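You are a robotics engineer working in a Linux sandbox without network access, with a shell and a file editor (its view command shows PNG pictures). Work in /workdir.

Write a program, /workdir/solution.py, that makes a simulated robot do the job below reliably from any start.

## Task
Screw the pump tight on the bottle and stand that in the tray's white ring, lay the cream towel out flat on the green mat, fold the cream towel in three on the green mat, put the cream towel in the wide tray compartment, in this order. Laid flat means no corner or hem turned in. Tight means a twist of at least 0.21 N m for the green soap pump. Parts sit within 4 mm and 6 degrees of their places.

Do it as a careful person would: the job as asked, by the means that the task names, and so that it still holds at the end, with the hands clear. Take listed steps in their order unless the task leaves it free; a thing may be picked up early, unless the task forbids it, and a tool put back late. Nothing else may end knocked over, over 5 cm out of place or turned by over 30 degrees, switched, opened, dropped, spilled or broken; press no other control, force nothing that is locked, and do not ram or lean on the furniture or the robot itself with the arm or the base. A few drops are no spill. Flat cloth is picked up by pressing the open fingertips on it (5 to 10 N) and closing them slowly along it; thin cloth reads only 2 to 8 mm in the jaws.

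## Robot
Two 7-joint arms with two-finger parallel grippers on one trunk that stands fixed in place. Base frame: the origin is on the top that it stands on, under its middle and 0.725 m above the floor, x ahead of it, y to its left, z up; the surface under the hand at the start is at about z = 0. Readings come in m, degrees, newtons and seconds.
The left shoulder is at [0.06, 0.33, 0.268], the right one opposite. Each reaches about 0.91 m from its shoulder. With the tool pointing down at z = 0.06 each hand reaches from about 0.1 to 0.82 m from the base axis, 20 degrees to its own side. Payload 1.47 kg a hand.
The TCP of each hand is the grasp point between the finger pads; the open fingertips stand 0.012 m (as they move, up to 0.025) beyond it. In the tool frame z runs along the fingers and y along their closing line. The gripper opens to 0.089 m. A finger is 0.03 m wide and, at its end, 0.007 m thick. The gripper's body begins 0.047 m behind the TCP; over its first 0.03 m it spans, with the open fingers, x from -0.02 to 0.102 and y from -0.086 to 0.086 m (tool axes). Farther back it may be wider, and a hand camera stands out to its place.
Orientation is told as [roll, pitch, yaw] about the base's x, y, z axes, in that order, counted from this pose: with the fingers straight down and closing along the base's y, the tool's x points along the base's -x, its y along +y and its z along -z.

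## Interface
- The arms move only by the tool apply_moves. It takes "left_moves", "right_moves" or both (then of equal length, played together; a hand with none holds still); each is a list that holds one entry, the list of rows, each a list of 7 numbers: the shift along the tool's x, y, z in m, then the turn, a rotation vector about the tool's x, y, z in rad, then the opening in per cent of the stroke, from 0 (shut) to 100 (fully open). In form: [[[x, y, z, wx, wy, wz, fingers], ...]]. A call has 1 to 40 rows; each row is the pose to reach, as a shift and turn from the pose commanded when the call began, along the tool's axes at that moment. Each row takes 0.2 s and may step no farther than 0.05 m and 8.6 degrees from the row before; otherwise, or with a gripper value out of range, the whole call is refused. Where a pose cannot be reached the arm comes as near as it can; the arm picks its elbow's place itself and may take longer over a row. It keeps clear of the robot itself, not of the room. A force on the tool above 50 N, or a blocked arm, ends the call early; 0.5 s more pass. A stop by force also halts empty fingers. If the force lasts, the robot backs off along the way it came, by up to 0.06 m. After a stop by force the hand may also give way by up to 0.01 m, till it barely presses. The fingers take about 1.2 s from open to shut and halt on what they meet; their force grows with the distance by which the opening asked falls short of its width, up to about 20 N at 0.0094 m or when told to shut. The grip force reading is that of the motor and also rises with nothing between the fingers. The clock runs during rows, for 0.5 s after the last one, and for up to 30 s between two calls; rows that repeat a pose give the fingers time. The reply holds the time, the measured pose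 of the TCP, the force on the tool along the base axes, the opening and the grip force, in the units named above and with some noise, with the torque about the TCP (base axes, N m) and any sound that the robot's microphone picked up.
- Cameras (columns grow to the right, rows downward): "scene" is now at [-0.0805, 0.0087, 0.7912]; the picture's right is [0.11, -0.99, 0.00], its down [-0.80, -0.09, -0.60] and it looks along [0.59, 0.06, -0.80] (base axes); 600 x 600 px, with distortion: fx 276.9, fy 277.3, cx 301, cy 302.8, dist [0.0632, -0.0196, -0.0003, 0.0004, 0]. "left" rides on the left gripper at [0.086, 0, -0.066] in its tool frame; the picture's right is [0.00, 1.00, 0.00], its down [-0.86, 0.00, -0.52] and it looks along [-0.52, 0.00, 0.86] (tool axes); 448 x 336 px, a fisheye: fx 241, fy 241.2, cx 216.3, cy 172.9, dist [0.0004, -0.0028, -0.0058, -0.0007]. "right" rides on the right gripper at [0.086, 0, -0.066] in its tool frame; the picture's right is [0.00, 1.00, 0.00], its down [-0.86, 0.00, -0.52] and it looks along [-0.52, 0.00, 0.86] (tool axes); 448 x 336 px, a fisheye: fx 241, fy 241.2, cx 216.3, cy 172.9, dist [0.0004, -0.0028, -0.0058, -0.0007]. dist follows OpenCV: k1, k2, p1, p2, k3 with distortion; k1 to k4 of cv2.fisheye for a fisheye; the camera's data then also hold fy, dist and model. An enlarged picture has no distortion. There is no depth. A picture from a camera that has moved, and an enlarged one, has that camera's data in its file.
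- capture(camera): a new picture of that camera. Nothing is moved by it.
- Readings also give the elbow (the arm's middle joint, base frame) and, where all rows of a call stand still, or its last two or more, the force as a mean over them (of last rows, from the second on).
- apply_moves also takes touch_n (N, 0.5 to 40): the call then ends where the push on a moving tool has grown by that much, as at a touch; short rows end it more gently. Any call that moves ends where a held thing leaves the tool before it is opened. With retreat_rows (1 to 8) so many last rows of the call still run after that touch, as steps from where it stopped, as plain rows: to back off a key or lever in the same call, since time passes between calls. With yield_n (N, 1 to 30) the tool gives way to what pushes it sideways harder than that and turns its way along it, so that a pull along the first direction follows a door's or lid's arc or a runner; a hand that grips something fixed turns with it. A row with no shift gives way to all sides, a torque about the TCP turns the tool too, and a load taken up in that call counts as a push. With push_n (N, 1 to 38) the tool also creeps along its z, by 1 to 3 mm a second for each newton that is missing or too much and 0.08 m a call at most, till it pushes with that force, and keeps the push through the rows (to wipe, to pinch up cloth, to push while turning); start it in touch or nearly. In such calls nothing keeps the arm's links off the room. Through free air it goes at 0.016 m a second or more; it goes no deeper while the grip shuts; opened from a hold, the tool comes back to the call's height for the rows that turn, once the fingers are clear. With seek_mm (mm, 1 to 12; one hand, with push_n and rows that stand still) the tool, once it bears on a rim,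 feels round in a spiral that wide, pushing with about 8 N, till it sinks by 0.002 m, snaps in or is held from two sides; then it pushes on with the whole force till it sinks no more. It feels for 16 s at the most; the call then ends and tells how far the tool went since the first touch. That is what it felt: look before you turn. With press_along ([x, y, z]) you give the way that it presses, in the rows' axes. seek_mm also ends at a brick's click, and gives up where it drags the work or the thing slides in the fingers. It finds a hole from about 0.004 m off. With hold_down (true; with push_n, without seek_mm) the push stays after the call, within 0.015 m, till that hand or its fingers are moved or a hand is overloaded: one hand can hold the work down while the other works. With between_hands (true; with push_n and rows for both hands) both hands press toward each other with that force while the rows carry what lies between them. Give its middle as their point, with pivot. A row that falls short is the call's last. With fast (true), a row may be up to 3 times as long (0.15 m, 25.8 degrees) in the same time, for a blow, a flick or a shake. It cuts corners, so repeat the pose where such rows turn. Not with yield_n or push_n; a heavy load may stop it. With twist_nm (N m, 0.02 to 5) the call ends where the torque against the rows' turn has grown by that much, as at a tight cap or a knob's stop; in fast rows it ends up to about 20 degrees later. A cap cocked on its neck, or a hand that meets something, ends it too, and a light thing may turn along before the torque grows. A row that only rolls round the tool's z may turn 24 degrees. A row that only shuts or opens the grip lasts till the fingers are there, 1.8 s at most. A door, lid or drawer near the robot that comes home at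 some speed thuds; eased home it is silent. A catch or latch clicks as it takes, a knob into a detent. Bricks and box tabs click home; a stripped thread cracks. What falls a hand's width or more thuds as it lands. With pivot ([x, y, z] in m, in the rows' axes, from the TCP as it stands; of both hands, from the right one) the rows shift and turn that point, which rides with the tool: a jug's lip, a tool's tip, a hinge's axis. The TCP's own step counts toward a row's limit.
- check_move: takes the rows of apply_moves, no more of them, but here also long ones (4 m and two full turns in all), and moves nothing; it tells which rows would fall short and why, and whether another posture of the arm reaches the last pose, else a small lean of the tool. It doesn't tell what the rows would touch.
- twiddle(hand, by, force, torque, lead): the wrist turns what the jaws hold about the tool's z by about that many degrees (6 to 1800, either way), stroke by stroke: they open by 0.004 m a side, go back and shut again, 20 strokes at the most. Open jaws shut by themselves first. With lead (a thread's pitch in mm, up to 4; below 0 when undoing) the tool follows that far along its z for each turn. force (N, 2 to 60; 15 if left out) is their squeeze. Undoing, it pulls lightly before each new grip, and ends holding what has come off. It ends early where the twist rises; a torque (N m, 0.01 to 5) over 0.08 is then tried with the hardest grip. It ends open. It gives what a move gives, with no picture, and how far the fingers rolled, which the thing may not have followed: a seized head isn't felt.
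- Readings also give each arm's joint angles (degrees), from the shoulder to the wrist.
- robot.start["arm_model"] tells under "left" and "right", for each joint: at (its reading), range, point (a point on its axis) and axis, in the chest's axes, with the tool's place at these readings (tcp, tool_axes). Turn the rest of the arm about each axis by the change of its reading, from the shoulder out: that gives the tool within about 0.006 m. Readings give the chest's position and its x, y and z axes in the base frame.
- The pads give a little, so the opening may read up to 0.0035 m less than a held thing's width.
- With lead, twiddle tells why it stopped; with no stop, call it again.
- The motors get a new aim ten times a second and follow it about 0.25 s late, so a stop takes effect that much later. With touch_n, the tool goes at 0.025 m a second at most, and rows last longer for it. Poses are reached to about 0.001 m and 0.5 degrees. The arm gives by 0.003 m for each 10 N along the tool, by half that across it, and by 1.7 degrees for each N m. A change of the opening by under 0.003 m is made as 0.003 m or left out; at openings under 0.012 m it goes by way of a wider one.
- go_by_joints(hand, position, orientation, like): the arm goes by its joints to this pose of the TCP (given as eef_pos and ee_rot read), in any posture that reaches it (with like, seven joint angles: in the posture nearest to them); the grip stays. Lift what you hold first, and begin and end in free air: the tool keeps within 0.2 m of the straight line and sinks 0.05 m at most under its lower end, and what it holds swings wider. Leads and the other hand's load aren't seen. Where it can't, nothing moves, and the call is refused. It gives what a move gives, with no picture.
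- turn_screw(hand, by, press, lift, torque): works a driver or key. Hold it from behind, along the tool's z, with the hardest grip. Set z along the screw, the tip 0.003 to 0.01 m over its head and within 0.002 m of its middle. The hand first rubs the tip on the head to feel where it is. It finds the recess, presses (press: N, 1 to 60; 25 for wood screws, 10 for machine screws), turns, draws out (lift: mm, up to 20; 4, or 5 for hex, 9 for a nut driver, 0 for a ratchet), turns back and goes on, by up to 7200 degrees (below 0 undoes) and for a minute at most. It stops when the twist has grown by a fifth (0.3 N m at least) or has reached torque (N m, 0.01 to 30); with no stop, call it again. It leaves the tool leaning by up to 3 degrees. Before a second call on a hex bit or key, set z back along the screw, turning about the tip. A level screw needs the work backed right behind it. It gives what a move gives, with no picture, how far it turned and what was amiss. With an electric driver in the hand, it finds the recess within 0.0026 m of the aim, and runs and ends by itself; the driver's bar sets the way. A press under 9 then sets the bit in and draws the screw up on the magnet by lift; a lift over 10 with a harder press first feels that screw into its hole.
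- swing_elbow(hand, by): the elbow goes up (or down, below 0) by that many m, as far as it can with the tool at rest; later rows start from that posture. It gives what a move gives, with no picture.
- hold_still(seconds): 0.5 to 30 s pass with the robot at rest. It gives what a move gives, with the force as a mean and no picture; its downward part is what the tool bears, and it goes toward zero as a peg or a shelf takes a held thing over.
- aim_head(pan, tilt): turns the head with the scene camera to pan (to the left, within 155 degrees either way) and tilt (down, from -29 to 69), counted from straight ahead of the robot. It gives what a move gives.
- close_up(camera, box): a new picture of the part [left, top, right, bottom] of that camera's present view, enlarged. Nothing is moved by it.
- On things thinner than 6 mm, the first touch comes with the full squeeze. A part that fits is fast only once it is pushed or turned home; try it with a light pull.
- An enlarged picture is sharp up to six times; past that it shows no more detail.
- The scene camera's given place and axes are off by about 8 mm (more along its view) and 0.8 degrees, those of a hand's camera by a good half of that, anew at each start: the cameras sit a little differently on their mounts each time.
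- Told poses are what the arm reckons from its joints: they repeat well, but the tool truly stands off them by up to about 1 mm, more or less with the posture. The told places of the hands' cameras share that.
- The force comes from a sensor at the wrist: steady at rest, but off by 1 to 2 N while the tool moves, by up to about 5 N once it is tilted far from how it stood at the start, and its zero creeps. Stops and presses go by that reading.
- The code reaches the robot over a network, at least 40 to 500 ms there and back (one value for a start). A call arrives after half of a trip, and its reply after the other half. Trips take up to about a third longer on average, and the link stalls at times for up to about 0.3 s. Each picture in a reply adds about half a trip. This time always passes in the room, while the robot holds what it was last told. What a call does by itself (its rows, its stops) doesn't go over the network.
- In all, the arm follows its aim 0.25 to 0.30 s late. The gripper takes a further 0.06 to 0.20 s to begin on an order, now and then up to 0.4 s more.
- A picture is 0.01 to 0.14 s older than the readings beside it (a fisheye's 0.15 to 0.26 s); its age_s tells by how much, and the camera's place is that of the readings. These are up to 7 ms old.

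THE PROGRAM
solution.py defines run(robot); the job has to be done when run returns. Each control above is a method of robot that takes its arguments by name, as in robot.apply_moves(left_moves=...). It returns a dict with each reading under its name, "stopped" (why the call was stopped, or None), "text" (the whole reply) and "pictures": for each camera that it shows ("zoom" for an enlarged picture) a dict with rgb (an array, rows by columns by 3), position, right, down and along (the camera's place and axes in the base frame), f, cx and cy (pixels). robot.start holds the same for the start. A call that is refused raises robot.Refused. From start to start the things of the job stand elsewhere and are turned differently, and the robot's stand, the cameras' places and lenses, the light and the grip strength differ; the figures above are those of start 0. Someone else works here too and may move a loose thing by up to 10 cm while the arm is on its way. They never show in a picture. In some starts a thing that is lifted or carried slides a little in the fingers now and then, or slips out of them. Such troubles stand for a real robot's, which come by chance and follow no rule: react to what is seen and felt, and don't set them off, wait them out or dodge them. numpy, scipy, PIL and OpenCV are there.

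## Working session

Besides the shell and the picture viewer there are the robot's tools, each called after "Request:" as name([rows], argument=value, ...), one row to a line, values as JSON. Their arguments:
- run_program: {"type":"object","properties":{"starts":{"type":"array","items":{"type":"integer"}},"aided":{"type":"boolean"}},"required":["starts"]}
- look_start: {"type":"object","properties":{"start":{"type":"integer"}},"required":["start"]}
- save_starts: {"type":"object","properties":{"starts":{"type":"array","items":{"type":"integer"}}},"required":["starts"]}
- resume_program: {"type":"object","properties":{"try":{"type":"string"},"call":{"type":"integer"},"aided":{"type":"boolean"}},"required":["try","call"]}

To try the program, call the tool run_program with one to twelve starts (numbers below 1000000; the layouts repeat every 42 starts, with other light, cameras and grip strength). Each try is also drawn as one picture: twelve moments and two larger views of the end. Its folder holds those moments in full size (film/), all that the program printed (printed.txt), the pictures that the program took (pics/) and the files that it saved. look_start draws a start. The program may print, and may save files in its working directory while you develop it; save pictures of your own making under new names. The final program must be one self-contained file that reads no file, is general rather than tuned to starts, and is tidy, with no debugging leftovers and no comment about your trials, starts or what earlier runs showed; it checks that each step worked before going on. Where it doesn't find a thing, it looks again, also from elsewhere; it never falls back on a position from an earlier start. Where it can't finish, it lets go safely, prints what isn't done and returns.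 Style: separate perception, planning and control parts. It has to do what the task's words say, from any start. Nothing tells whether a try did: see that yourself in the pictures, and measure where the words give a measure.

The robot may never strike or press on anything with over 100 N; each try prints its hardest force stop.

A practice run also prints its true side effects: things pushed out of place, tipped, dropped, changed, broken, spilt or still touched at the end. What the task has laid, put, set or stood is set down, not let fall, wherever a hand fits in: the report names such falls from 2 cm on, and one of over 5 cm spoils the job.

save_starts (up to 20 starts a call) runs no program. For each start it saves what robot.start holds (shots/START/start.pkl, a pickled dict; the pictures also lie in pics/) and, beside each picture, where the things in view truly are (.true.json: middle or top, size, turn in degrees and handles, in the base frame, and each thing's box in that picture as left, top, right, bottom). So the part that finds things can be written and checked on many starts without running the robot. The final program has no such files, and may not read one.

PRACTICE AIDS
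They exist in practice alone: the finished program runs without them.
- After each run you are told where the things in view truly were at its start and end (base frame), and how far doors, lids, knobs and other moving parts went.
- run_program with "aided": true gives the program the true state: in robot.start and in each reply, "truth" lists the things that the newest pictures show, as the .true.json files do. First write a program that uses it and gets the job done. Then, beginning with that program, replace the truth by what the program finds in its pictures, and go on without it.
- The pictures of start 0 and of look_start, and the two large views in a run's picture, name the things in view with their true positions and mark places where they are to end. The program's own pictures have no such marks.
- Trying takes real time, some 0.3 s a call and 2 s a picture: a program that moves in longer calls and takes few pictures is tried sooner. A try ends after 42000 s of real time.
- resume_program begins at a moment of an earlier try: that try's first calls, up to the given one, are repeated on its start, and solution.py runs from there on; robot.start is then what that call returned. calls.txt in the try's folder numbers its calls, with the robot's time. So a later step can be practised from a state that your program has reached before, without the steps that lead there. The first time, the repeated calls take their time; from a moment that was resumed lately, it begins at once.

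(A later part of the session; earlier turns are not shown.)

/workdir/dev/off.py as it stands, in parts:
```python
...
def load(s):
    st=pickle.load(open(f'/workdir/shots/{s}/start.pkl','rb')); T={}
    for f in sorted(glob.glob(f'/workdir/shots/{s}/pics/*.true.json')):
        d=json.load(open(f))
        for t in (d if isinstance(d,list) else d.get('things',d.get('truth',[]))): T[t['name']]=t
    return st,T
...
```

```bash
cd /workdir; cat dev/lg.sh; dev/lg.sh 026 237 225 247 260; cat dev/full.py; ls runs/026_start237 | head -30
```

```text
#!/bin/bash
# lg.sh run start from to : log between two call numbers
awk -v a=$3 -v b=$4 '/^#[0-9]+ /{n=substr($1,2)+0} n>=a&&n<=b' /workdir/runs/$1_start$2/log.txt | grep -vE "^(ENTER|LEAVE) lies_flat|^ENTER lay_by_hem|force on the tool changed" | sed -E 's/ T=\[[^]]*\]//; s/,\[.Corner.*\]\) Box/ Box/; s/np.False_/s/g; s/np.True_/L/g; s/,.press_along.: \[[^]]*\]//; s/\/[0-9]+ ([lr]) p=/ \1 /' | cut -c1-${5:-260}
#225 go_by  t=460.6 r [0.4025,-0.1385,0.3708] r=[7.8,23.6,-130.1] F=[-0.3,-0.4,-0.3] g=0.0436/0.0
#226 go_by  t=462.9 r [0.4961,-0.3297,0.7397] r=[0.4,71.9,-179.6] F=[-1.5,-1.9,-1.7] g=0.0436/0.0
#227 close_up {'camera': 'scene', 'box': [179, 202, 423, 445]}
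   towel [[0.09, 0.193, 0.003], [0.336, 0.199, 0.003], [0.34, -0.22, 0.004], [0.088, -0.215, 0.006]] 0.98 0.012
   towel [[0.09, 0.193, 0.003], [0.336, 0.199, 0.003], [0.34, -0.22, 0.004], [0.088, -0.215, 0.006]] 0.98 0.012
LOOK 227 Outline(area=0.99 Box([ 0.2141 -0.011 ],90.6,[0.4119 0.2566]) short=0.0098 folds=0 hems [(s, 1.3), (L, 1.5), (s, 1.7), (L, 1.8)]
ENTER fold ((Box([ 0.2141 -0.011 ],90.6,[0.4119 0.2566]),Box([ 0.2141 -0.011 ],270.6,[0.4119 0.2566])),0.1293,0.006)
TAKE {'left': ([0.302, -0.204], 89, 270, -25, 0.036), 'right': ([0.107, -0.202], 89, 110, 25, 0.036)} merit 3.5 end {'left': ([0.327, 0.0, 0.133], [0.0, 25.0, -1.0]), 'right': ([0.131, 0.004, 0.133], [0.0, -25.0, -161.0])}
#228 go_by  t=469.7 l [0.574,0.0071,0.4351] r=[-22.9,18.8,84.6] F=[-0.5,-0.9,1.1] g=0.0439/0.0
#229 go_by  t=472.4 l [0.3102,-0.2034,0.1252] r=[-0.2,25.0,-0.8] F=[-0.2,-0.1,-0.1] g=0.0439/0.1
#230 go_by  t=475.6 r [0.1157,-0.1988,0.3599] r=[0.0,-25.0,-160.8] F=[0.4,1.2,0.3] g=0.0436/0.1
#231 go_by  t=477.2 r [0.1158,-0.1994,0.1243] r=[0.1,-25.1,-160.7] F=[0.0,1.0,-0.1] g=0.0436/0.0
#232 check_move every row is in reach
#233 close_up {'camera': 'scene', 'box': [179, 202, 423, 445]}
   towel [[0.09, 0.193, 0.003], [0.336, 0.199, 0.003], [0.34, -0.22, 0.004], [0.088, -0.215, 0.006]] 0.98 0.012
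#234 apply  t=479.4 l [0.31,-0.2047,0.0594] r=[0.4,25.0,-0.6] F=[-0.3,0.2,0.0] g=0.036/0.0
#234 apply  t=479.4 r [0.1152,-0.1991,0.0595] r=[0.1,-25.0,-160.7] F=[-0.3,0.8,0.4] g=0.0356/0.0
#235 apply {'touch_n': 3} t=481.9 l [0.3107,-0.2041,0.0309] r=[-0.1,25.1,-0.8] F=[-0.2,-0.2,1.5] g=0.036/0.0
#236 apply {'touch_n': 3} t=484.3 r [0.1158,-0.1986,0.0315] r=[0.0,-25.0,-160.7] F=[0.2,0.3,3.4] g=0.0356/0.0
#237 apply {'push_n': 8} t=488.0 l [0.3118,-0.2051,0.0297] r=[0.0,24.9,-0.7] F=[-0.1,2.6,8.4] g=0.0043/27.0
#238 apply {'push_n': 8} t=495.8 r [0.1167,-0.1982,0.0313] r=[-0.1,-24.8,-160.5] F=[0.6,0.7,7.8] g=0.0043/7.9
#239 apply  t=496.6 l [0.3105,-0.2039,0.033] r=[0.1,25.1,-0.7] F=[-0.9,0.2,0.1] g=0.0043/27.1
#239 apply  t=496.6 r [0.1151,-0.199,0.0379] r=[-0.1,-24.8,-160.5] F=[1.2,1.3,-0.4] g=0.0043/8.5
#240 apply  t=501.4 l [0.3099,0.0006,0.0364] r=[-0.1,25.1,-0.8] F=[-1.1,0.9,1.7] g=0.0043/27.1
#240 apply  t=501.4 r [0.1161,-0.0021,0.0373] r=[-0.2,-25.2,-160.9] F=[0.7,-0.3,4.4] g=0.0043/8.1
#241 apply  t=504.2 l [0.3094,0.0004,0.0362] r=[-0.2,25.0,-0.8] F=[0.2,0.5,1.2] g=0.0223/0.0
#241 apply  t=504.2 r [0.1166,-0.0018,0.0383] r=[-0.2,-25.2,-160.9] F=[0.0,0.9,-0.2] g=0.0223/0.1
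#242 apply  t=506.6 l [0.3264,0.0001,0.1333] r=[-0.2,25.0,-0.8] F=[-0.2,-0.1,-0.1] g=0.0223/0.1
#242 apply  t=506.6 r [0.1303,0.004,0.1309] r=[0.5,-24.8,-160.8] F=[-0.3,0.9,0.0] g=0.0223/0.0
LEAVE fold Box([ 0.2141 -0.011 ],270.6,[0.4119 0.2566])
#243 go_by  t=510.4 l [0.4958,0.3298,0.7409] r=[0.4,71.9,-179.6] F=[-1.4,-1.4,2.6] g=0.0223/0.1
#244 go_by  t=511.6 r [0.4535,-0.0332,0.382] r=[-13.4,22.3,-170.8] F=[-0.2,-0.3,-0.5] g=0.0223/0.1
#245 go_by  t=512.9 r [0.4952,-0.3315,0.7425] r=[-1.0,71.9,179.0] F=[-1.4,-1.4,-2.0] g=0.0223/0.0
#246 close_up {'camera': 'scene', 'box': [179, 202, 423, 445]}
   towel [[0.097, 0.186, 0.003], [0.354, 0.168, 0.003], [0.34, 0.025, 0.009], [0.088, 0.037, 0.013]] 0.68 0.019
   towel [[0.097, 0.186, 0.003], [0.354, 0.168, 0.003], [0.34, 0.025, 0.009], [0.088, 0.037, 0.013]] 0.68 0.019
LOOK 246 Outline(area=0.67 Box([0.2158 0.0403],87.4,[0.2772 0.2582]) short=0.0742 folds=1 hems [(s, 4.4), (s, 5.0)]
#247 close_up {'camera': 'scene', 'box': [215, 246, 347, 378]}
ENTER fold ((Box([0.2158 0.0403],447.4,[0.2772 0.2582])),0.1386,0.012)
TAKE {'left': ([0.114, 0.169], -93, 270, 25, 0.036), 'right': ([0.332, 0.156], -93, 270, 25, 0.036)} merit 7.3 end {'left': ([0.132, -0.05, 0.139], [-0.0, -25.0, 177.0]), 'right': ([0.35, -0.057, 0.139], [-0.0, -25.0, 177.0])}
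def towel_hooks(spy,rig,eyes,cl,job,limit):
    look=cl.look
    def lk(*a):
        limit(); o=look(*a); tw(spy); b=o.rectangle()
        log('LOOK',spy.n,show(o),show(b),f'short={o.shortfall(Box(b.centre,b.yaw,TOWEL_SIZE)):.4f} folds={job.folds} hems',[(h.long,round(float(h.fault),1)) for h in o.hems()])
        if job.folds: eyes.picture('scene',b.centre,0.19)
        return o
    cl.look=lk
    take=cl.take; pinch=cl.pinch; P={}
    def tk(plans,pinches):
        P['plans']=plans; log('TAKE',{h:(p.point[:2].round(3).tolist(),round(p.outlet),p.twist,p.lean,round(p.opening,3)) for h,p in pinches.items()},'merit',round(float(plans['left'].merit),1),'end',{h:(plans[h].poses[-1][0].round(3).tolist(),reading_from_axes(plans[h].poses[-1][1]).round().tolist()) for h in HANDS})
        take(plans,pinches)
    def pn(pinches,*a):
        pinch(pinches,*a)
    cl.take,cl.pinch=tk,pn
    lay=cl.lay
    def ly(l,plans,st):
        log('LAY',show(l.site),f'{l.first_yaw:.0f}>{l.first_yaw+l.swivel:.0f} span {l.span:.3f} onward {bearing(l.onward):.0f}'); lay(l,plans,st)
    cl.lay=ly
    trace(cl,'make_room homes lay_by_hem lay_by_diagonal fold stow free_hands stretch'); trace(job,'lies_flat'); trace(eyes,'follow_tray')
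    tl=eyes.towel
    def tw_(*a):
        o=tl(*a); tw(spy); return o
    eyes.towel=tw_
def full(robot,minutes=80,pump=True):
    spy=Spy(robot); pl=Planner(robot.start,Room()); rig=Rig(spy,pl); eyes=Eyes(rig)
    def limit():
        if _tm.time()-spy.t0>minutes*60: raise RuntimeError('limit')
    try:
        eyes.survey(); surveyed(spy,eyes); dump_state(eyes); instrument(spy,rig,eyes)
        D=Dispenser(rig,eyes)
        def plimit():
            true_pump(spy)
            if spy.n>330: raise RuntimeError('limit')
        trace(D,'put_back find_ring find_bottle pick check_hold feel_in seat insert hand_over take_from_above twist tighten stand_in_ring leave_in_ring'.replace(' feel_in',''),plimit)
        try: D.run(); surveyed(spy,eyes); print('pump done',rig.reply['clock'],spy.n)
        except Exception as e:
            log(_tb.format_exc()); print('PUMP EXC',repr(e))
            for h in HANDS: rig.set_down(h)
        dump_state(eyes); log('TOWEL',spy.n)
        cl=Cloth(rig,eyes); job=Laundry(cl); towel_hooks(spy,rig,eyes,cl,job,limit)
        job.run(); print('towel done',rig.reply['clock'],spy.n,'pump at ring',eyes.pump_at_ring())
    except Exception as e: log(_tb.format_exc()); print('EXC',repr(e))
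c032.pkl
c034.pkl
c035.pkl
c038.pkl
c041.pkl
c044.pkl
c049.pkl
c051.pkl
c059.pkl
c060.pkl
c070.pkl
c073.pkl
c079.pkl
c089.pkl
c091.pkl
c118.pkl
c130.pkl
c132.pkl
c134.pkl
c135.pkl
c145.pkl
c156.pkl
c157.pkl
c161.pkl
c168.pkl
c183.pkl
c188.pkl
c205.pkl
c210.pkl
c227.pkl
```

```bash
cd /workdir; ls runs/026_start237 | tail -32 | tr '\n' ' '; cat dev/zoom.py | head -40; grep -n "follow_tray\|TRAY\|^state\|STATE" runs/026_start237/log.txt | head -20; python3 - <<'E'
import pickle,glob
for f in sorted(glob.glob('runs/026_start237/c*.pkl')):
    d=pickle.load(open(f,'rb'))
    if int(f[-7:-4])<130: continue
    tr=d['truth'] if isinstance(d,dict) else d[1]
    print(f[-8:], [(t.get('name'),[round(x,4) for x in t.get('middle',t.get('top',[]))],t.get('turn')) for t in tr if any(k in t.get('name','') for k in ('tray','bottle','pump'))] if tr else None)
E
```

```text
p281.png p282.pkl p282.png p283.pkl p283.png p286.pkl p286.png p297.pkl p297.png p298.pkl p298.png p299.pkl p299.png p302.pkl p302.png p313.pkl p313.png p314.pkl p314.png p317.pkl p317.png p324.pkl p324.png p329.pkl p329.png p333.pkl p333.png p340.pkl p340.png pics printed.txt solution.py # zoom.py out run:start:n ... : enlarged top views
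import sys
exec(open('/workdir/dev/off.py').read())
T=[]
for a in sys.argv[2:]:
    r,s,n=a.split(':'); D=pickle.load(open(f'/workdir/runs/{r}_start{s}/c{int(n):03d}.pkl','rb')); p=Picture(D['pic'],D['cast']); t=D['truth']['cream towel']; C=np.array(t['own_corners']); c=at_height(t['centre'],0); size=480
    v=TopView(p,c,0.26,0.52/size,0.004); im=np.ascontiguousarray(np.clip(v.colours*190/np.percentile(v.colours,93),0,255).astype(np.uint8)[::-1,::-1,::-1][:size,:size])
    for k,q in enumerate(C):
        u=(q[:2]-c[:2])/0.52*size; cv2.circle(im,(int(size/2-u[1]),int(size/2-u[0])),2,[(0,0,255),(0,255,0),(255,0,0),(0,255,255)][k],-1)
    cv2.putText(im,f"{s}#{n} {t['lies_open']} z {C[:,2]}",(2,14),0,0.5,(255,255,255),1); T.append(im)
while len(T)%4: T.append(0*T[0])
cv2.imwrite(sys.argv[1],np.vstack([np.hstack(T[i:i+4]) for i in range(0,len(T),4)]))
31:STATE {'errors': {'scene': [-0.0013776490730301578, -0.008224240086665622, -0.006867354069729203, -0.0038867985458716035, 0.00883135965111147, -0.00013648015449307675], 'left': [0.0009500752122789161, 0.0009606865055918468, 0.0061967685243433214, -0.002614777593335333, -0.003747402921608911, -0.0025603043904643217], 'right': [-0.0002460142975738057, 0.0018110237968902323, -0.006077786878077287, -0.004111394244526149, -0.00016661913391807865, -0.004967964445642294]}, 'casts': {'scene': [-0.020000000000000018, 0.019999999999999962], 'left': [-0.020000000000000018, 0.0], 'right': [-0.020000000000000018, 0.009999999999999953]}, 'mat': ([0.17960553677929855, -0.0146066081033549, 0.0], -0.01515775519958865, [0.5, 0.4]), 'tray': ([0.4863087489030165, -0.1390755074649958, 0.0], 149.63986302738977, [0.26, 0.32]), 'things': {}}
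213:STATE {'errors': {'scene': [-0.0013776490730301578, -0.008224240086665622, -0.006867354069729203, -0.0038867985458716035, 0.00883135965111147, -0.00013648015449307675], 'left': [0.0009500752122789161, 0.0009606865055918468, 0.0061967685243433214, -0.002614777593335333, -0.003747402921608911, -0.0025603043904643217], 'right': [-0.0002460142975738057, 0.0018110237968902323, -0.006077786878077287, -0.004111394244526149, -0.00016661913391807865, -0.004967964445642294]}, 'casts': {'scene': [-0.020000000000000018, 0.019999999999999962], 'left': [-0.020000000000000018, 0.0], 'right': [-0.020000000000000018, 0.009999999999999953]}, 'mat': ([0.17960553677929855, -0.0146066081033549, 0.0], -0.01515775519958865, [0.5, 0.4]), 'tray': ([0.4788514424341775, -0.1383089570904995, 0.0], 329.63986302738977, [0.26, 0.32]), 'things': {'bottle': [[0.3639087489030165, -0.15152550746499582, 0.025, 0.028], [0.3639087489030165, -0.15152550746499582, 0.055, 0.028], [0.3639087489030165, -0.15152550746499582, 0.085, 0.02], [0.3639087489030165, -0.15152550746499582, 0.117, 0.022], [0.36005148526131225, -0.17318472068243257, 0.131, 0.018]]}}
220:ENTER follow_tray (0)
222:LEAVE follow_tray None
233:ENTER follow_tray (0)
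235:LEAVE follow_tray None
246:ENTER follow_tray (0)
248:LEAVE follow_tray None
465:ENTER follow_tray ()
467:LEAVE follow_tray None
490:ENTER follow_tray ()
492:LEAVE follow_tray None
515:ENTER follow_tray ()
517:LEAVE follow_tray None
618:                           LAYER * (0.7 + 0.6 * self.folds) + TRAY_FLOOR * self.carried)Traceback (most recent call last):
  File "<stdin>", line 6, in <module>
  File "<stdin>", line 6, in <genexpr>
AttributeError: 'str' object has no attribute 'get'
```

```bash
cd /workdir; cat src/45_eyes.py src/21_scene.py; sed -n 44,85p src/35_plan.py
```

```text
class Eyes:
    """Takes pictures, moving a hand's camera where that is needed, and hands them to the perception."""

    def __init__(self, rig):
        self.rig, self.planner, self.room = rig, rig.planner, rig.planner.room
        self.errors = {camera: np.zeros(6) for camera in MOUNT_ERROR}
        self.whole = {camera: (self._place(camera), Picture(data)) for camera, data in rig.reply["pictures"].items()}
        self.casts = {camera: colour_cast([picture]) for camera, (_, picture) in self.whole.items()}
        self.glare = {camera: 20 * np.mean(picture.rgb.min(-1) > 245) for camera, (_, picture) in self.whole.items()}

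    def _place(self, camera):
        return self.rig.pose(camera) if camera in HANDS else (np.zeros(3), np.eye(3))

    def _camera(self, camera):
        """The camera's last whole picture, as if it were taken from where the camera is now."""
        (then, then_axes), picture = self.whole[camera]
        now, axes = self._place(camera)
        return picture.carried(axes @ then_axes.T, now - axes @ then_axes.T @ then)

    def _capture(self, camera):
        picture = Picture(self.rig.robot.capture(camera=camera)["pictures"][camera], self.casts[camera])
        self.whole[camera] = self._place(camera), picture
        return picture

    def picture(self, camera, around=None, radius=None):
        """A picture from the calibrated camera; with `around`, enlarged on a ball of that radius about that point."""
        view = self._camera(camera)
        if around is None:
            return corrected(self._capture(camera), view.axes, self.errors[camera])
        height, width = view.rgb.shape[:2]
        half = min(view.f * np.arctan(radius / np.linalg.norm(around - view.position)), height / 2)
        u, v = np.clip(view.project(around), half, np.array([width, height]) - half)
        box = [int(round(edge)) for edge in (u - half, v - half, u + half, v + half)]
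        data = self.rig.robot.close_up(camera=camera, box=box)["pictures"]["zoom"]
        return corrected(Picture(data, self.casts[camera]), view.axes, self.errors[camera])

    def visit(self, hand, target, distance, yaws=range(0, 360, 30), slants=(0, 15, 30, 45)):
        """Brings a hand's camera to look at a target; False if the arm finds no such view."""
        views = list(itertools.product(yaws, slants, (1.0, 1.2)))
        scripts = [[viewpoint(target, yaw, distance * more, 90 - slant)] for yaw, slant, more in views]
        costs = [slant / 15 + 3 * (more - 1) for _, slant, more in views]
        try:
            self.rig.begin(hand, self.planner.one(hand, scripts, self.rig.joints(), costs))
        except Mishap:
            return False
        self.rig.settle(hand)
        return True

    def survey(self):
        """Finds the mat and the tray, and calibrates all cameras on the mat's edges."""
        rig, room = self.rig, self.room
        shots = [(camera, picture.axes, Picture(picture.data, self.casts[camera])) for camera, (_, picture) in self.whole.items()]

        def shoot(camera):
            picture = self._capture(camera)
            shots.append((camera, picture.axes, picture))
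        for hand in HANDS:
            rig.swing_to(hand, READY_POSTURE)
            shoot(hand)
            rig.rest(hand)
        shoot("scene")
        for pan in (None, 0, 45, -45):
            if pan is not None:
                rig.aim_head(pan, 55)
                shoot("scene")
            pictures = [shot[2] for shot in shots]
            mat, mat_seen = find_rectangle(pictures, MAT_SIZE, 0.0, MAT, [TABLE])
            tray, tray_seen = find_rectangle(pictures, TRAY_SIZE, 0.012, TRAY, [MAT, TABLE])
            if mat_seen > 0.3 and tray_seen > 0.6:
                break
        else:
            raise Failure("the mat or the tray is not in sight")
        room.mat, room.tray = mat, tray
        room.things["survey"] = np.array([[*tray.centre[:2], 0.0, 0.24]])
        target = at_height(mat.centre, 0.0) + [max(0.0, 0.25 - mat.centre[0]), 0, 0]
        for hand in HANDS:
            for yaw in (90, 180, 270):
                if self.visit(hand, target, 0.42, (yaw - 15, yaw, yaw + 15)):
                    shoot(hand)
            rig.rest(hand)
        del room.things["survey"]
        self.casts = {camera: colour_cast([p for c, _, p in shots if c == camera]) for camera in MOUNT_ERROR}
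        shots = [(camera, mount, Picture(picture.data, self.casts[camera])) for camera, mount, picture in shots]
        room.mat, self.errors = calibrate(shots, mat)
        self.overviews = [corrected(picture, mount, self.errors[camera]) for camera, mount, picture in shots]
        room.tray = refine_tray(self.overviews, tray)

    def search(self, name, spots, examine):
        """Looks down on each spot in turn, with either hand, until examine(hand, spot) finds the thing."""
        for distance, spot in itertools.product((0.36, 0.46), spots):
            for hand in sorted(HANDS, key=lambda h: self.glare[h] - self.rig.holds(h) - SIDE[h] * (spot[1] - 0.03)):
                self.rig.rest(OTHER[hand])
                if self.visit(hand, spot, distance):
                    found = examine(hand, self.room.floor(spot))
                    if found is not None:
                        return found
        raise Failure(f"the {name} is nowhere to be seen")

    def ring_near(self, hand, spot, reach):
        spot = at_height(spot, TRAY_FLOOR)
        ring, plain = find_circles(self.picture(hand, spot, reach + 0.04), spot, reach, [RING_CIRCLE])
        return ring if plain > 0.4 else None

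    def neck_near(self, hand, foot, circles=NECK_CIRCLES, least=0.35):
        """The foot of the open bottle, seen from close above."""
        foot = self.room.floor(foot)
        foot, plain = find_circles(self.picture(hand, foot + UP * NECK_HEIGHT, 0.04), foot, 0.018, circles)
        return foot if plain > least else None

    def bottle_near(self, hand, spot):
        foot, plain = find_circles(self.picture(hand, spot, 0.19), spot, 0.17, BOTTLE_CIRCLES)
        if plain < 0.1 or not self.visit(hand, foot + UP * NECK_HEIGHT, 0.22):
            return None
        first, facing = self.neck_near(hand, foot), bearing(-self.rig.pose(hand)[1][:, 0])
        if first is None or not self.visit(hand, first + UP * NECK_HEIGHT, 0.22, facing + np.array([180, 150, 210]), (0, 15)):
            return first
        second = self.neck_near(hand, first)
        return None if second is None else (first + second) / 2

    def pump_near(self, hand, spot, with_bottle):
        for green in green_spots(self.picture(hand), spot, 0.3)[:3]:
            pump = PumpView(self.picture(hand, green, 0.07)).find(green, self.room.floor(green)[2], with_bottle)
            if pump.match > 0.65:
                return pump
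        return None

    def pump_view(self, hand, pump):
        return PumpView(self.picture(hand, pump.collar + pump.stem * 0.016, 0.042))

    def hidden(self, picture, camera):
        """Tells which points the robot's own parts hide from a camera."""
        joints = self.rig.joints()
        parts = [POLE_BALLS + [0, 0, 0, 0.012], [[0.06, 0.33 * side, 0.0, 0.08] for side in (1, -1)], [[0, 0, 0.0, 0.052]]]
        parts += [np.column_stack([self.planner.arms[hand].balls(joints[hand][None])[0], BALL_RADII + 0.008])
                  for hand in HANDS if hand != camera]
        balls = np.vstack(parts)
        balls = balls[np.linalg.norm(balls[:, :3] - picture.position, axis=1) > 0.15]
        return lambda points: behind_balls(picture.position, points, balls)

    def free_spots(self, radius):
        """Places in the wide compartment and on the mat with nothing on the floor around them."""
        room = self.room
        view = TopView(self.picture("scene"), (room.mat.centre + room.tray.centre) / 2, 0.5, 0.005)
        bare = ndimage.distance_transform_edt(ndimage.binary_closing(view.kind == MAT, iterations=2)) * view.cell
        in_tray = compartment(room.tray).world([-0.085, 0.0, 0.085], [0, 0, 0], TRAY_FLOOR)
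        on_mat = [spot for spot in view.points[::12, ::12][bare[::12, ::12] > radius] if room.mat.distance(spot) < 0]
        spots = list(in_tray) + sorted(on_mat, key=lambda spot: np.linalg.norm(spot - [0.45, 0, 0]))[:4]
        return [spot for spot in spots if all(np.linalg.norm(thing[0, :2] - spot[:2]) > radius + 0.035 for thing in room.things.values())]

    def follow_tray(self, tolerance=0.016):
        """Looks whether the tray is still where it was, and takes its new place if not."""
        room, pictures = self.room, [self.picture("scene")]
        tray, seen = find_rectangle(pictures, TRAY_SIZE, 0.012, TRAY, [MAT, TABLE])
        tray = refine_tray(pictures, Box(tray.centre, room.tray.yaw + wrap(tray.yaw - room.tray.yaw, 180), TRAY_SIZE))
        if seen > 0.5 and np.linalg.norm(tray.corners() - room.tray.corners(), axis=1).max() > tolerance:
            room.set_tray(tray)

    def pump_at_ring(self):
        """Whether the head sees the pump upright over the ring, or can't see that place."""
        collar = self.room.tray.world(*RING_IN_TRAY, TRAY_FLOOR + COLLAR_SEATED + 0.012)
        picture = self.picture("scene", collar, 0.08)
        view = TopView(picture, collar, 0.025, 0.001, collar[2])
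        return np.sum(view.kind == PUMP) * view.cell ** 2 > 1.5e-4 or self.hidden(picture, "scene")(view.points).any()

    def towel(self, around, height=0.004):
        """The towel's outline, as the head sees it around a place."""
        around, mat, tray = at_height(around, 0.0), self.room.mat, self.room.tray
        picture = self.picture("scene", around, TOWEL_VIEW)
        return Outline(picture, around, height, self.hidden(picture, "scene"),
                       lambda points: (mat.distance(points) < 0.02) | (tray.distance(points) < 0))

    def find_towel(self, first, height):
        """Looks for the towel at a place, then round about, and has it in the middle of the view."""
        mat, tray = self.room.mat, self.room.tray
        for around in (first, mat.centre, tray.centre, *mat.grid(2, 2)):
            seen = self.towel(around, height)
            if seen.share > 0.08:
                middle = seen.points.mean(0)
                return seen if np.linalg.norm(middle - around) < 0.15 else self.towel(middle, height)
        raise Failure("the towel is nowhere to be seen")


# ---------------------------------------------------------------- perception: the mat, the tray and the cameras

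MAT_SIZE = np.array([0.5, 0.4])
TRAY_SIZE = np.array([0.26, 0.32])
TRAY_HEIGHT = 0.02
TRAY_FLOOR = 0.005
TRAY_WALL = 0.007
MOUNT_ERROR = {"scene": (0.008, 0.014), "left": (0.0045, 0.008), "right": (0.0045, 0.008)}
ARM_ERROR = (0.0005, 0.001)


def find_rectangle(pictures, size, height, inside, outside):
    """The rectangle that best parts one surface from those around it, and the share of it that was seen."""
    cell, votes = 0.005, 0.0
    for picture in pictures:
        view = TopView(picture, [0.35, 0.0], 0.8, cell, height)
        votes = votes + np.float32(view.kind == inside) - np.float32(np.isin(view.kind, outside))
    votes = np.clip(votes, -1, 1).astype(np.float32)
    offsets = np.stack(np.indices((141, 141)), -1) * cell - 0.35
    found = []
    for yaw in range(0, 180, 3):
        depth = Box([0, 0], yaw, size).distance(offsets)
        shape = np.float32(depth < 0) - np.float32((depth >= 0) & (depth < 0.03))
        score = cv2.filter2D(votes, -1, shape, borderType=cv2.BORDER_CONSTANT)
        found.append((score.max(), yaw, np.unravel_index(score.argmax(), score.shape)))
    _, yaw, peak = max(found)
    box = Box(view.place(peak), yaw, size)
    return box, float(np.mean(votes[box.distance(view.points) < 0]))


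def sides(box):
    """Middle, outward normal and length of each side."""
    return [(box.centre + sign * normal * depth / 2, sign * normal, length) for sign in (1, -1)
            for normal, depth, length in ((box.along, *box.size), (box.across, *box.size[::-1]))]


def edge_points(picture, middle, normal, length, reach, inside, outside):
    """Points along a side, within `reach` of it, where one surface gives way to another."""
    along = np.linspace(-0.5, 0.5, 31)[:, None, None] * (length - 0.035) * np.cross(UP, normal)
    across = np.linspace(-1, 1, 61)[:, None] * (reach + 0.008) * normal
    grid = middle + along + across
    colours = sum(picture.sample(grid + np.cross(UP, normal) * shift) for shift in (-0.003, 0, 0.003)) / 3
    kind, span, points = picture.surfaces(colours), int(round(30 * 0.008 / (reach + 0.008))), []
    for row, kinds, line in zip(colours, kind, grid):
        fit = np.cumsum(kinds == inside) - np.cumsum(np.isin(kinds, outside))
        k = int(np.mean(np.flatnonzero(fit == fit.max())))
        if not span <= k < len(row) - span:
            continue
        before, after = slice(k - span, k - span // 2), slice(k + span // 2 + 1, k + span + 1)
        if np.all(kinds[before] == inside) and np.all(np.isin(kinds[after], outside)):
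            a, b = row[before].mean(0), row[after].mean(0)
            share = (row[k - span:k + span + 1] - b) @ (a - b) / ((a - b) @ (a - b))
            points.append(line[k - span] + (line[1] - line[0]) * (share.sum() - 0.5))
    return np.array(points).reshape(-1, 3)


def corrected(picture, mount, error):
    """The picture with its camera shifted and turned by an error that is given in the mount's axes."""
    change = Rotation.from_rotvec(mount @ error[3:]).as_matrix()
    return picture.placed(picture.position + mount @ error[:3], change @ picture.axes)


def calibrate(shots, mat):
    """Fits the mat's place and each camera's mounting error to the mat's edges in (camera, mount, picture) shots."""
    cameras = list(MOUNT_ERROR)
    spread = np.concatenate([[0.05, 0.05, 5.0]] + [np.repeat(MOUNT_ERROR[c], 3) for c in cameras]
                            + [np.repeat(ARM_ERROR, 3)] * len(shots))

    def unpack(x):
        x = x * spread
        errors = x[3:].reshape(-1, 6)
        placed = [corrected(picture, mount, errors[cameras.index(camera)] + errors[3 + i])
                  for i, (camera, mount, picture) in enumerate(shots)]
        return Box(mat.centre[:2] + x[:2], mat.yaw + x[2], mat.size), dict(zip(cameras, errors)), placed

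    def misses(x, rays):
        box, _, placed = unpack(x)
        out = [x]
        for picture, seen in zip(placed, rays):
            for (middle, normal, _), ray in zip(sides(box), seen):
                plane = unit(np.cross(middle - picture.position, np.cross(UP, normal)))
                miss = ray @ picture.axes.T @ plane / 0.0012
                out.append(miss / (1 + miss ** 2 / 4) ** 0.35)
        return np.concatenate(out)

    x = np.zeros(len(spread))
    for reach in (0.035, 0.012, 0.006):
        box, _, placed = unpack(x)
        rays = [[unit(edge_points(p, *side, reach, MAT, [TABLE]) - p.position) @ p.axes for side in sides(box)]
                for p in placed]
        x = optimize.least_squares(misses, x, args=(rays,), max_nfev=12).x
    return unpack(x)[:2]


def refine_tray(pictures, tray):
    """Fits the tray to its outline, which is the top of a wall seen from within and the foot of one seen from outside."""
    for reach in (0.016, 0.006):
        rows, misses = [np.diag([0.02, 0.02, 0.002])], [np.zeros(3)]
        for picture, (middle, normal, length) in itertools.product(pictures, sides(tray)):
            height = 0.0 if (picture.position - middle) @ normal > 0 else TRAY_HEIGHT
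            points = edge_points(picture, middle + UP * height, normal, length - 0.02, reach, TRAY, [MAT, TABLE])
            lever = np.cross(points - tray.centre, normal)[:, 2]
            rows.append(np.column_stack([np.tile(normal[:2], (len(points), 1)), lever]))
            misses.append((points - middle) @ normal)
        rows, misses = np.vstack(rows), np.concatenate(misses)
        step = optimize.least_squares(lambda x: rows @ x - misses, np.zeros(3), loss="soft_l1", f_scale=0.001).x
        tray = Box(tray.centre[:2] + step[:2], tray.yaw + np.degrees(step[2]), tray.size)
    return tray


                gaps.append(ball_gaps(centres, radii, thing[:, :3], thing[:, 3]))
        return np.min(gaps, axis=0)


class Plan:
    """One chosen way through a script: its number, its poses and the joints along them; `stops` ties these together."""

    def __init__(self, index, poses, joints, merit, counts):
        self.index, self.poses, self.joints, self.merit = index, poses, joints, merit
        self.stops = np.cumsum([0] + counts)


class Planner:
    """Chooses among scripts (lists of tool poses) by rehearsing them on the model of the arms."""

    def __init__(self, start, room):
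        self.arms = {hand: Arm(start, hand) for hand in HANDS}
        self.room, self.refused = room, {hand: np.zeros((0, 7)) for hand in HANDS}

    def bar(self, hand, posture):
        """Notes a posture that the robot would not go to or go on from, so that plans avoid it."""
        self.refused[hand] = np.vstack([self.refused[hand], posture])

    @staticmethod
    def _counts(*script_sets):
        return [max(steps_between(s[i], s[i + 1], 0.07, 16.0) for scripts in script_sets for s in scripts)
                for i in range(len(script_sets[0][0]) - 1)]

    def _rehearse(self, hand, scripts, counts, now, from_here, costs, ignore, other):
        """Feasible runs of the scripts, best first: script numbers, joints, balls and merits."""
        arm = self.arms[hand]
        paths = [s[:1] + [pose for a, b, n in zip(s, s[1:], counts) for pose in interpolate(a, b, n)] for s in scripts]
        positions = np.array([[pose[0] for pose in path] for path in paths])
        axes = np.array([[pose[1] for pose in path] for path in paths])
        if from_here:
            q, owner = np.tile(now, (len(scripts), 1)), np.arange(len(scripts))
        else:
            q, owner = arm.postures(positions[:, 0], axes[:, 0])
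        other_balls = None if other is None else self.arms[OTHER[hand]].balls(other[None])[0]
        joints, balls = np.zeros((len(q), 0, 7)), np.zeros((len(q), 0, len(BALL_RADII), 3))
        ease = np.tile([1.0, 1.0], (len(q), 1))
        for k in range(positions.shape[1]):
```

```bash
cd /workdir; cat > dev/tr.py <<'E'
# tr.py run start [from]: the true tray and bottle over time
import pickle,glob,sys,numpy as np
r=sys.argv[1]
for s in sys.argv[2:]:
    last=None; home=None; print('==',s)
    for f in sorted(glob.glob(f'/workdir/runs/{r}_start{s}/c*.pkl')):
        d=pickle.load(open(f,'rb')); T=d.get('truth') or {}
        row={}
        for k,t in T.items():
            if 'tray' in k or 'bottle' in k:
                row[k]=t
        tr=[t for k,t in row.items() if 'tray' in k]; bo=[t for k,t in row.items() if 'bottle' in k]
        if not tr: continue
        c=np.array(tr[0]['centre'][:2]); y=tr[0].get('yaw',tr[0].get('turn'))
        if home is None: home=c; print(tr[0], bo[:1])
        b=np.array(bo[0]['centre']) if bo else np.zeros(3)
        key=(c,y,b)
        if last is None or np.linalg.norm(c-last[0])>0.0007 or abs(y-last[1])>0.4 or (bo and np.linalg.norm(b-last[2])>0.003 and int(f[-7:-4])>125):
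            print(f[-8:-4],c.round(4),y,'moved %.4f'%np.linalg.norm(c-home),'bottle',b.round(3)); last=key
E
python3 dev/tr.py 026 237 220 234 246 229 251 215 227; sed -n 213,262p runs/026_start237/log.txt | cut -c1-200
```

```text
== 237
{'name': 'washstand tray', 'centre': [0.482, -0.136, 0.01], 'size': [0.26, 0.32, 0.02], 'yaw': -30.0, 'tilt': 0, 'foot_top_z': [0.0, 0.02]} [{'name': 'ribbed bottle', 'centre': [0.539, -0.088, 0.051], 'size': [0.05, 0.05, 0.09], 'yaw': -30.0, 'tilt': 0, 'foot_top_z': [0.006, 0.096]}]
c032 [ 0.482 -0.136] -30.0 moved 0.0000 bottle [ 0.539 -0.088  0.051]
c130 [ 0.482 -0.136] -30.0 moved 0.0000 bottle [ 0.366 -0.151  0.051]
c145 [ 0.522 -0.129] -10.0 moved 0.0406 bottle [ 0.418 -0.183  0.051]
c156 [ 0.518 -0.133] -10.0 moved 0.0361 bottle [ 0.414 -0.186  0.051]
c246 [ 0.518 -0.133] -10.0 moved 0.0361 bottle [ 0.448 -0.058  0.037]
c281 [ 0.518 -0.133] -10.0 moved 0.0361 bottle [ 0.45  -0.067  0.039]
c297 [ 0.518 -0.133] -10.0 moved 0.0361 bottle [ 0.447 -0.067  0.037]
== 220
{'name': 'washstand tray', 'centre': [0.518, 0.063, 0.01], 'size': [0.26, 0.32, 0.02], 'yaw': -100.0, 'tilt': 0, 'foot_top_z': [0.0, 0.02]} [{'name': 'ribbed bottle', 'centre': [0.583, 0.026, 0.051], 'size': [0.05, 0.05, 0.09], 'yaw': -100.0, 'tilt': 0, 'foot_top_z': [0.006, 0.096]}]
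c032 [0.518 0.063] -100.0 moved 0.0000 bottle [0.583 0.026 0.051]
c129 [0.518 0.063] -100.0 moved 0.0000 bottle [0.543 0.197 0.132]
c135 [0.518 0.063] -100.0 moved 0.0000 bottle [0.465 0.167 0.051]
c150 [0.564 0.068] -100.0 moved 0.0463 bottle [0.51  0.172 0.051]
c160 [0.564 0.069] -100.0 moved 0.0464 bottle [0.511 0.173 0.051]
c170 [0.565 0.069] -100.0 moved 0.0474 bottle [0.512 0.173 0.051]
c276 [0.568 0.07 ] -100.0 moved 0.0505 bottle [0.515 0.174 0.051]
== 234
{'name': 'washstand tray', 'centre': [0.458, -0.227, 0.01], 'size': [0.26, 0.32, 0.02], 'yaw': -2.0, 'tilt': 0, 'foot_top_z': [0.0, 0.02]} [{'name': 'ribbed bottle', 'centre': [0.486, -0.158, 0.051], 'size': [0.05, 0.05, 0.09], 'yaw': -2.0, 'tilt': 0, 'foot_top_z': [0.006, 0.096]}]
c032 [ 0.458 -0.227] -2.0 moved 0.0000 bottle [ 0.486 -0.158  0.051]
c126 [ 0.458 -0.227] -2.0 moved 0.0000 bottle [ 0.362 -0.294  0.051]
c137 [ 0.501 -0.231] -3.0 moved 0.0432 bottle [ 0.404 -0.295  0.051]
c157 [ 0.502 -0.231] -4.0 moved 0.0442 bottle [ 0.403 -0.295  0.051]
c267 [ 0.505 -0.23 ] -5.0 moved 0.0471 bottle [ 0.406 -0.292  0.051]
== 246
{'name': 'washstand tray', 'centre': [0.476, -0.102, 0.01], 'size': [0.26, 0.32, 0.02], 'yaw': 32.0, 'tilt': 0, 'foot_top_z': [0.0, 0.02]} [{'name': 'ribbed bottle', 'centre': [0.461, -0.029, 0.051], 'size': [0.05, 0.05, 0.09], 'yaw': 32.0, 'tilt': 0, 'foot_top_z': [0.006, 0.096]}]
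c032 [ 0.476 -0.102] 32.0 moved 0.0000 bottle [ 0.461 -0.029  0.051]
c133 [ 0.518 -0.099] 11.0 moved 0.0421 bottle [ 0.441 -0.186  0.051]
c143 [ 0.52  -0.095] 10.0 moved 0.0446 bottle [ 0.442 -0.18   0.051]
c153 [ 0.519 -0.095] 10.0 moved 0.0436 bottle [ 0.44  -0.18   0.051]
== 229
{'name': 'washstand tray', 'centre': [0.454, -0.147, 0.01], 'size': [0.26, 0.32, 0.02], 'yaw': -50.0, 'tilt': 0, 'foot_top_z': [0.0, 0.02]} [{'name': 'ribbed bottle', 'centre': [0.524, -0.121, 0.051], 'size': [0.05, 0.05, 0.09], 'yaw': -50.0, 'tilt': 0, 'foot_top_z': [0.006, 0.096]}]
c031 [ 0.454 -0.147] -50.0 moved 0.0000 bottle [ 0.524 -0.121  0.051]
c127 [ 0.454 -0.147] -50.0 moved 0.0000 bottle [ 0.34  -0.119  0.051]
c140 [ 0.499 -0.151] -30.0 moved 0.0452 bottle [ 0.383 -0.165  0.051]
c150 [ 0.5   -0.149] -29.0 moved 0.0460 bottle [ 0.385 -0.164  0.051]
c162 [ 0.496 -0.148] -28.0 moved 0.0420 bottle [ 0.381 -0.164  0.051]
c318 [ 0.497 -0.149] -29.0 moved 0.0430 bottle [ 0.381 -0.164  0.051]
== 251
{'name': 'washstand tray', 'centre': [0.505, 0.042, 0.01], 'size': [0.26, 0.32, 0.02], 'yaw': -17.0, 'tilt': 0, 'foot_top_z': [0.0, 0.02]} [{'name': 'ribbed bottle', 'centre': [0.55, 0.102, 0.051], 'size': [0.05, 0.05, 0.09], 'yaw': -17.0, 'tilt': 0, 'foot_top_z': [0.006, 0.096]}]
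c031 [0.505 0.042] -17.0 moved 0.0000 bottle [0.55  0.102 0.051]
c129 [0.505 0.042] -17.0 moved 0.0000 bottle [0.395 0.002 0.051]
c144 [0.547 0.044] -16.0 moved 0.0420 bottle [0.438 0.002 0.051]
== 215
{'name': 'washstand tray', 'centre': [0.499, -0.154, 0.01], 'size': [0.26, 0.32, 0.02], 'yaw': -122.0, 'tilt': 0, 'foot_top_z': [0.0, 0.02]} [{'name': 'ribbed bottle', 'centre': [0.545, -0.212, 0.051], 'size': [0.05, 0.05, 0.09], 'yaw': -122.0, 'tilt': 0, 'foot_top_z': [0.006, 0.096]}]
c032 [ 0.499 -0.154] -122.0 moved 0.0000 bottle [ 0.545 -0.212  0.051]
c133 [ 0.499 -0.154] -122.0 moved 0.0000 bottle [ 0.546 -0.21   0.194]
c172 [ 0.499 -0.154] -122.0 moved 0.0000 bottle [ 0.531 -0.112  0.13 ]
c178 [ 0.499 -0.154] -122.0 moved 0.0000 bottle [ 0.489 -0.037  0.051]
c193 [ 0.536 -0.148] -111.0 moved 0.0375 bottle [ 0.505 -0.035  0.051]
== 227
{'name': 'washstand tray', 'centre': [0.451, -0.164, 0.01], 'size': [0.26, 0.32, 0.02], 'yaw': -116.0, 'tilt': 0, 'foot_top_z': [0.0, 0.02]} [{'name': 'ribbed bottle', 'centre': [0.502, -0.217, 0.051], 'size': [0.05, 0.05, 0.09], 'yaw': -116.0, 'tilt': 0, 'foot_top_z': [0.006, 0.096]}]
c032 [ 0.451 -0.164] -116.0 moved 0.0000 bottle [ 0.502 -0.217  0.051]
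c126 [ 0.451 -0.164] -116.0 moved 0.0000 bottle [ 0.471 -0.123  0.13 ]
c132 [ 0.451 -0.164] -116.0 moved 0.0000 bottle [ 0.429 -0.049  0.051]
c149 [ 0.487 -0.161] -106.0 moved 0.0361 bottle [ 0.444 -0.051  0.051]
c207 [ 0.489 -0.162] -106.0 moved 0.0381 bottle [ 0.447 -0.053  0.051]
STATE {'errors': {'scene': [-0.0013776490730301578, -0.008224240086665622, -0.006867354069729203, -0.0038867985458716035, 0.00883135965111147, -0.00013648015449307675], 'left': [0.0009500752122789161,
TOWEL 132
#133 go_by  t=233.5/1193 r p=[0.4948,-0.3309,0.7419] r=[-0.4,71.9,179.5] F=[-1.3,-1.5,-1.6] T=[0.06,-0.31,0.22] g=0.0889/0.1
#134 close_up {'camera': 'scene', 'box': [179, 202, 422, 445]}
   towel [[0.231, -0.134, 0.003], [0.245, -0.036, 0.004], [0.253, 0.098, 0.005], [0.194, -0.126, 0.059]] 0.31 0.059
   towel [[0.231, -0.134, 0.003], [0.245, -0.036, 0.004], [0.253, 0.098, 0.005], [0.194, -0.126, 0.059]] 0.31 0.059
LOOK 134 Outline(area=0.31,['Corner([ 0.0716 -0.1064],in=31,ang=88,f=0.6)', 'Corner([ 0.1427 -0.1373],in=71,ang=143,f=3.2)', 'Corner([ 0.2334 -0.1427],in=123,ang=93,f=0.8)', 'Corner([ 0.2453 -0.0931],
ENTER follow_tray (0)
#135 capture {'camera': 'scene'}
LEAVE follow_tray None
ENTER make_room ()
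#136 go_by  t=241.6/1227 r p=[0.4874,-0.3206,0.1338] r=[0.1,0.1,149.5] F=[-0.1,0.5,0.0] T=[-0.07,-0.02,0.0] g=0.0889/0.0
#137 check_move every row is in reach
#138 apply  t=243.5/1233 r p=[0.4888,-0.3209,0.054] r=[0.2,-0.1,150.0] F=[-0.5,0.1,0.4] T=[-0.01,-0.08,0.0] g=0.0299/0.1
#139 apply {'touch_n': 4} t=245.3/1238 r p=[0.4883,-0.3209,0.0339] r=[-0.1,-0.2,149.6] F=[-0.5,0.2,0.0] T=[-0.03,-0.07,0.0] g=0.0299/0.1
#140 apply  t=247.1/1244 r p=[0.4874,-0.3222,0.0336] r=[0.0,0.2,149.6] F=[-3.0,-3.1,1.6] T=[0.03,0.06,0.18] g=0.005/26.1
#141 apply {'touch_n': 20} t=253.1/1273 r p=[0.5927,-0.3014,0.0335] r=[-0.3,-0.1,170.4] F=[0.4,1.4,-0.2] T=[0.04,0.29,-0.48] g=0.005/25.4
#142 apply  t=254.5/1279 r p=[0.5933,-0.3019,0.0346] r=[-0.3,-0.1,171.4] F=[-0.5,0.2,-0.2] T=[-0.03,-0.08,0.0] g=0.031/0.1
#143 apply  t=255.9/1283 r p=[0.5933,-0.3019,0.1152] r=[-0.3,-0.1,171.4] F=[-0.5,0.3,-0.1] T=[-0.04,-0.08,-0.01] g=0.031/0.1
#144 go_by  t=258.7/1290 r p=[0.497,-0.3297,0.7397] r=[-0.1,72.0,179.7] F=[-1.8,-1.8,-1.8] T=[0.09,-0.34,0.26] g=0.031/0.1
ENTER follow_tray (0)
#145 capture {'camera': 'scene'}
LEAVE follow_tray None
#146 go_by  t=264.2/1308 l p=[0.6469,0.0087,0.1342] r=[0.2,0.0,170.0] F=[0.2,-0.2,-0.1] T=[0.04,0.04,-0.01] g=0.0889/0.1
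#147 check_move every row is in reach
#148 apply  t=267.1/1317 l p=[0.6464,0.0078,0.0542] r=[-0.1,-0.1,169.9] F=[0.6,-0.1,0.0] T=[0.03,0.09,0.0] g=0.0295/0.1
#149 apply {'touch_n': 4} t=268.9/1322 l p=[0.6464,0.0081,0.0339] r=[-0.1,-0.1,169.4] F=[0.1,-0.3,0.3] T=[0.05,0.01,0.0] g=0.0295/0.0
#150 apply  t=270.7/1327 l p=[0.6471,0.0091,0.0338] r=[-0.2,-0.1,170.0] F=[-0.4,2.4,0.6] T=[0.04,-0.06,0.29] g=0.005/26.4
#151 apply {'touch_n': 20} t=271.7/1332 l p=[0.643,0.0045,0.0336] r=[0.0,0.1,169.8] F=[3.2,2.6,0.4] T=[0.11,0.18,0.12] g=0.005/25.7
#152 apply  t=273.5/1340 l p=[0.6427,0.0045,0.0335] r=[0.0,0.1,169.8] F=[0.2,0.0,0.0] T=[0.01,0.04,-0.01] g=0.031/0.0
#153 apply  t=275.0/1345 l p=[0.6402,0.0031,0.1135] r=[0.0,0.1,169.3] F=[0.6,-0.6,-0.6] T=[0.11,0.1,-0.01] g=0.031/0.1
#154 go_by  t=277.4/1352 l p=[0.4956,0.3296,0.7406] r=[-0.5,71.8,179.6] F=[-0.4,-1.1,2.3] T=[0.04,0.33,0.13] g=0.031/0.1
#155 go_by  t=279.0/1356 r p=[0.4961,-0.3307,0.741] r=[-0.2,72.0,179.6] F=[-1.9,-2.3,-1.6] T=[0.11,-0.32,0.33] g=0.031/0.1
ENTER follow_tray (0)
#156 capture {'camera': 'scene'}
LEAVE follow_tray None
LEAVE make_room None
ENTER homes ()
LEAVE homes ((0,Box([ 0.2202 -0.0146],90.0,[0.418 0.257])))
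#157 close_up {'camera': 'scene', 'box': [179, 202, 423, 445]}
   towel [[0.231, -0.134, 0.003], [0.245, -0.036, 0.004], [0.253, 0.098, 0.005], [0.194, -0.126, 0.059]] 0.31 0.059
   towel [[0.231, -0.134, 0.003], [0.245, -0.036, 0.004], [0.253, 0.098, 0.005], [0.194, -0.126, 0.059]] 0.31 0.059
LOOK 157 Outline(area=0.31,['Corner([ 0.0718 -0.1069],in=31,ang=87,f=0.6)', 'Corner([ 0.1497 -0.1407],in=70,ang=137,f=2.7)', 'Corner([ 0.2339 -0.1437],in=122,ang=92,f=0.8)', 'Corner([ 0.2484 -0.0897],
ENTER lies_flat (Outline(area=0.31,['Corner([ 0.0718 -0.1069],in=31,ang=87,f=0.6)', 'Corner([ 0.1497 -0.1407],in=70,ang=137,f=2.7)', 'Corner([ 0.2339 -0.1437],in=122,ang=92,f=0.8)', 'Corner([ 0.2484 -
LEAVE lies_flat .
ENTER lay_by_hem (.,((0,Box([ 0.2202 -0.0146],90.0,[0.418 0.257])),(4.764,Box([0.2484 0.0041],60.0,[0.418 0.257]))),())
LEAVE lay_by_hem None
ENTER lay_by_diagonal (.,Corner([0.2525 0.0985],in=-128,ang=83,f=0.5))
#158 go_by  t=292.8/1414 r p=[0.5101,-0.0307,0.409] r=[1.2,35.7,-152.8] F=[-0.9,-0.7,-1.2] T=[0.14,-0.21,0.02] g=0.031/0.1
#159 go_by  t=293.9/1418 r p=[0.2366,0.0792,0.1204] r=[0.3,0.3,-127.8] F=[-0.4,0.4,-0.2] T=[-0.06,-0.05,0.0] g=0.031/0.1
```

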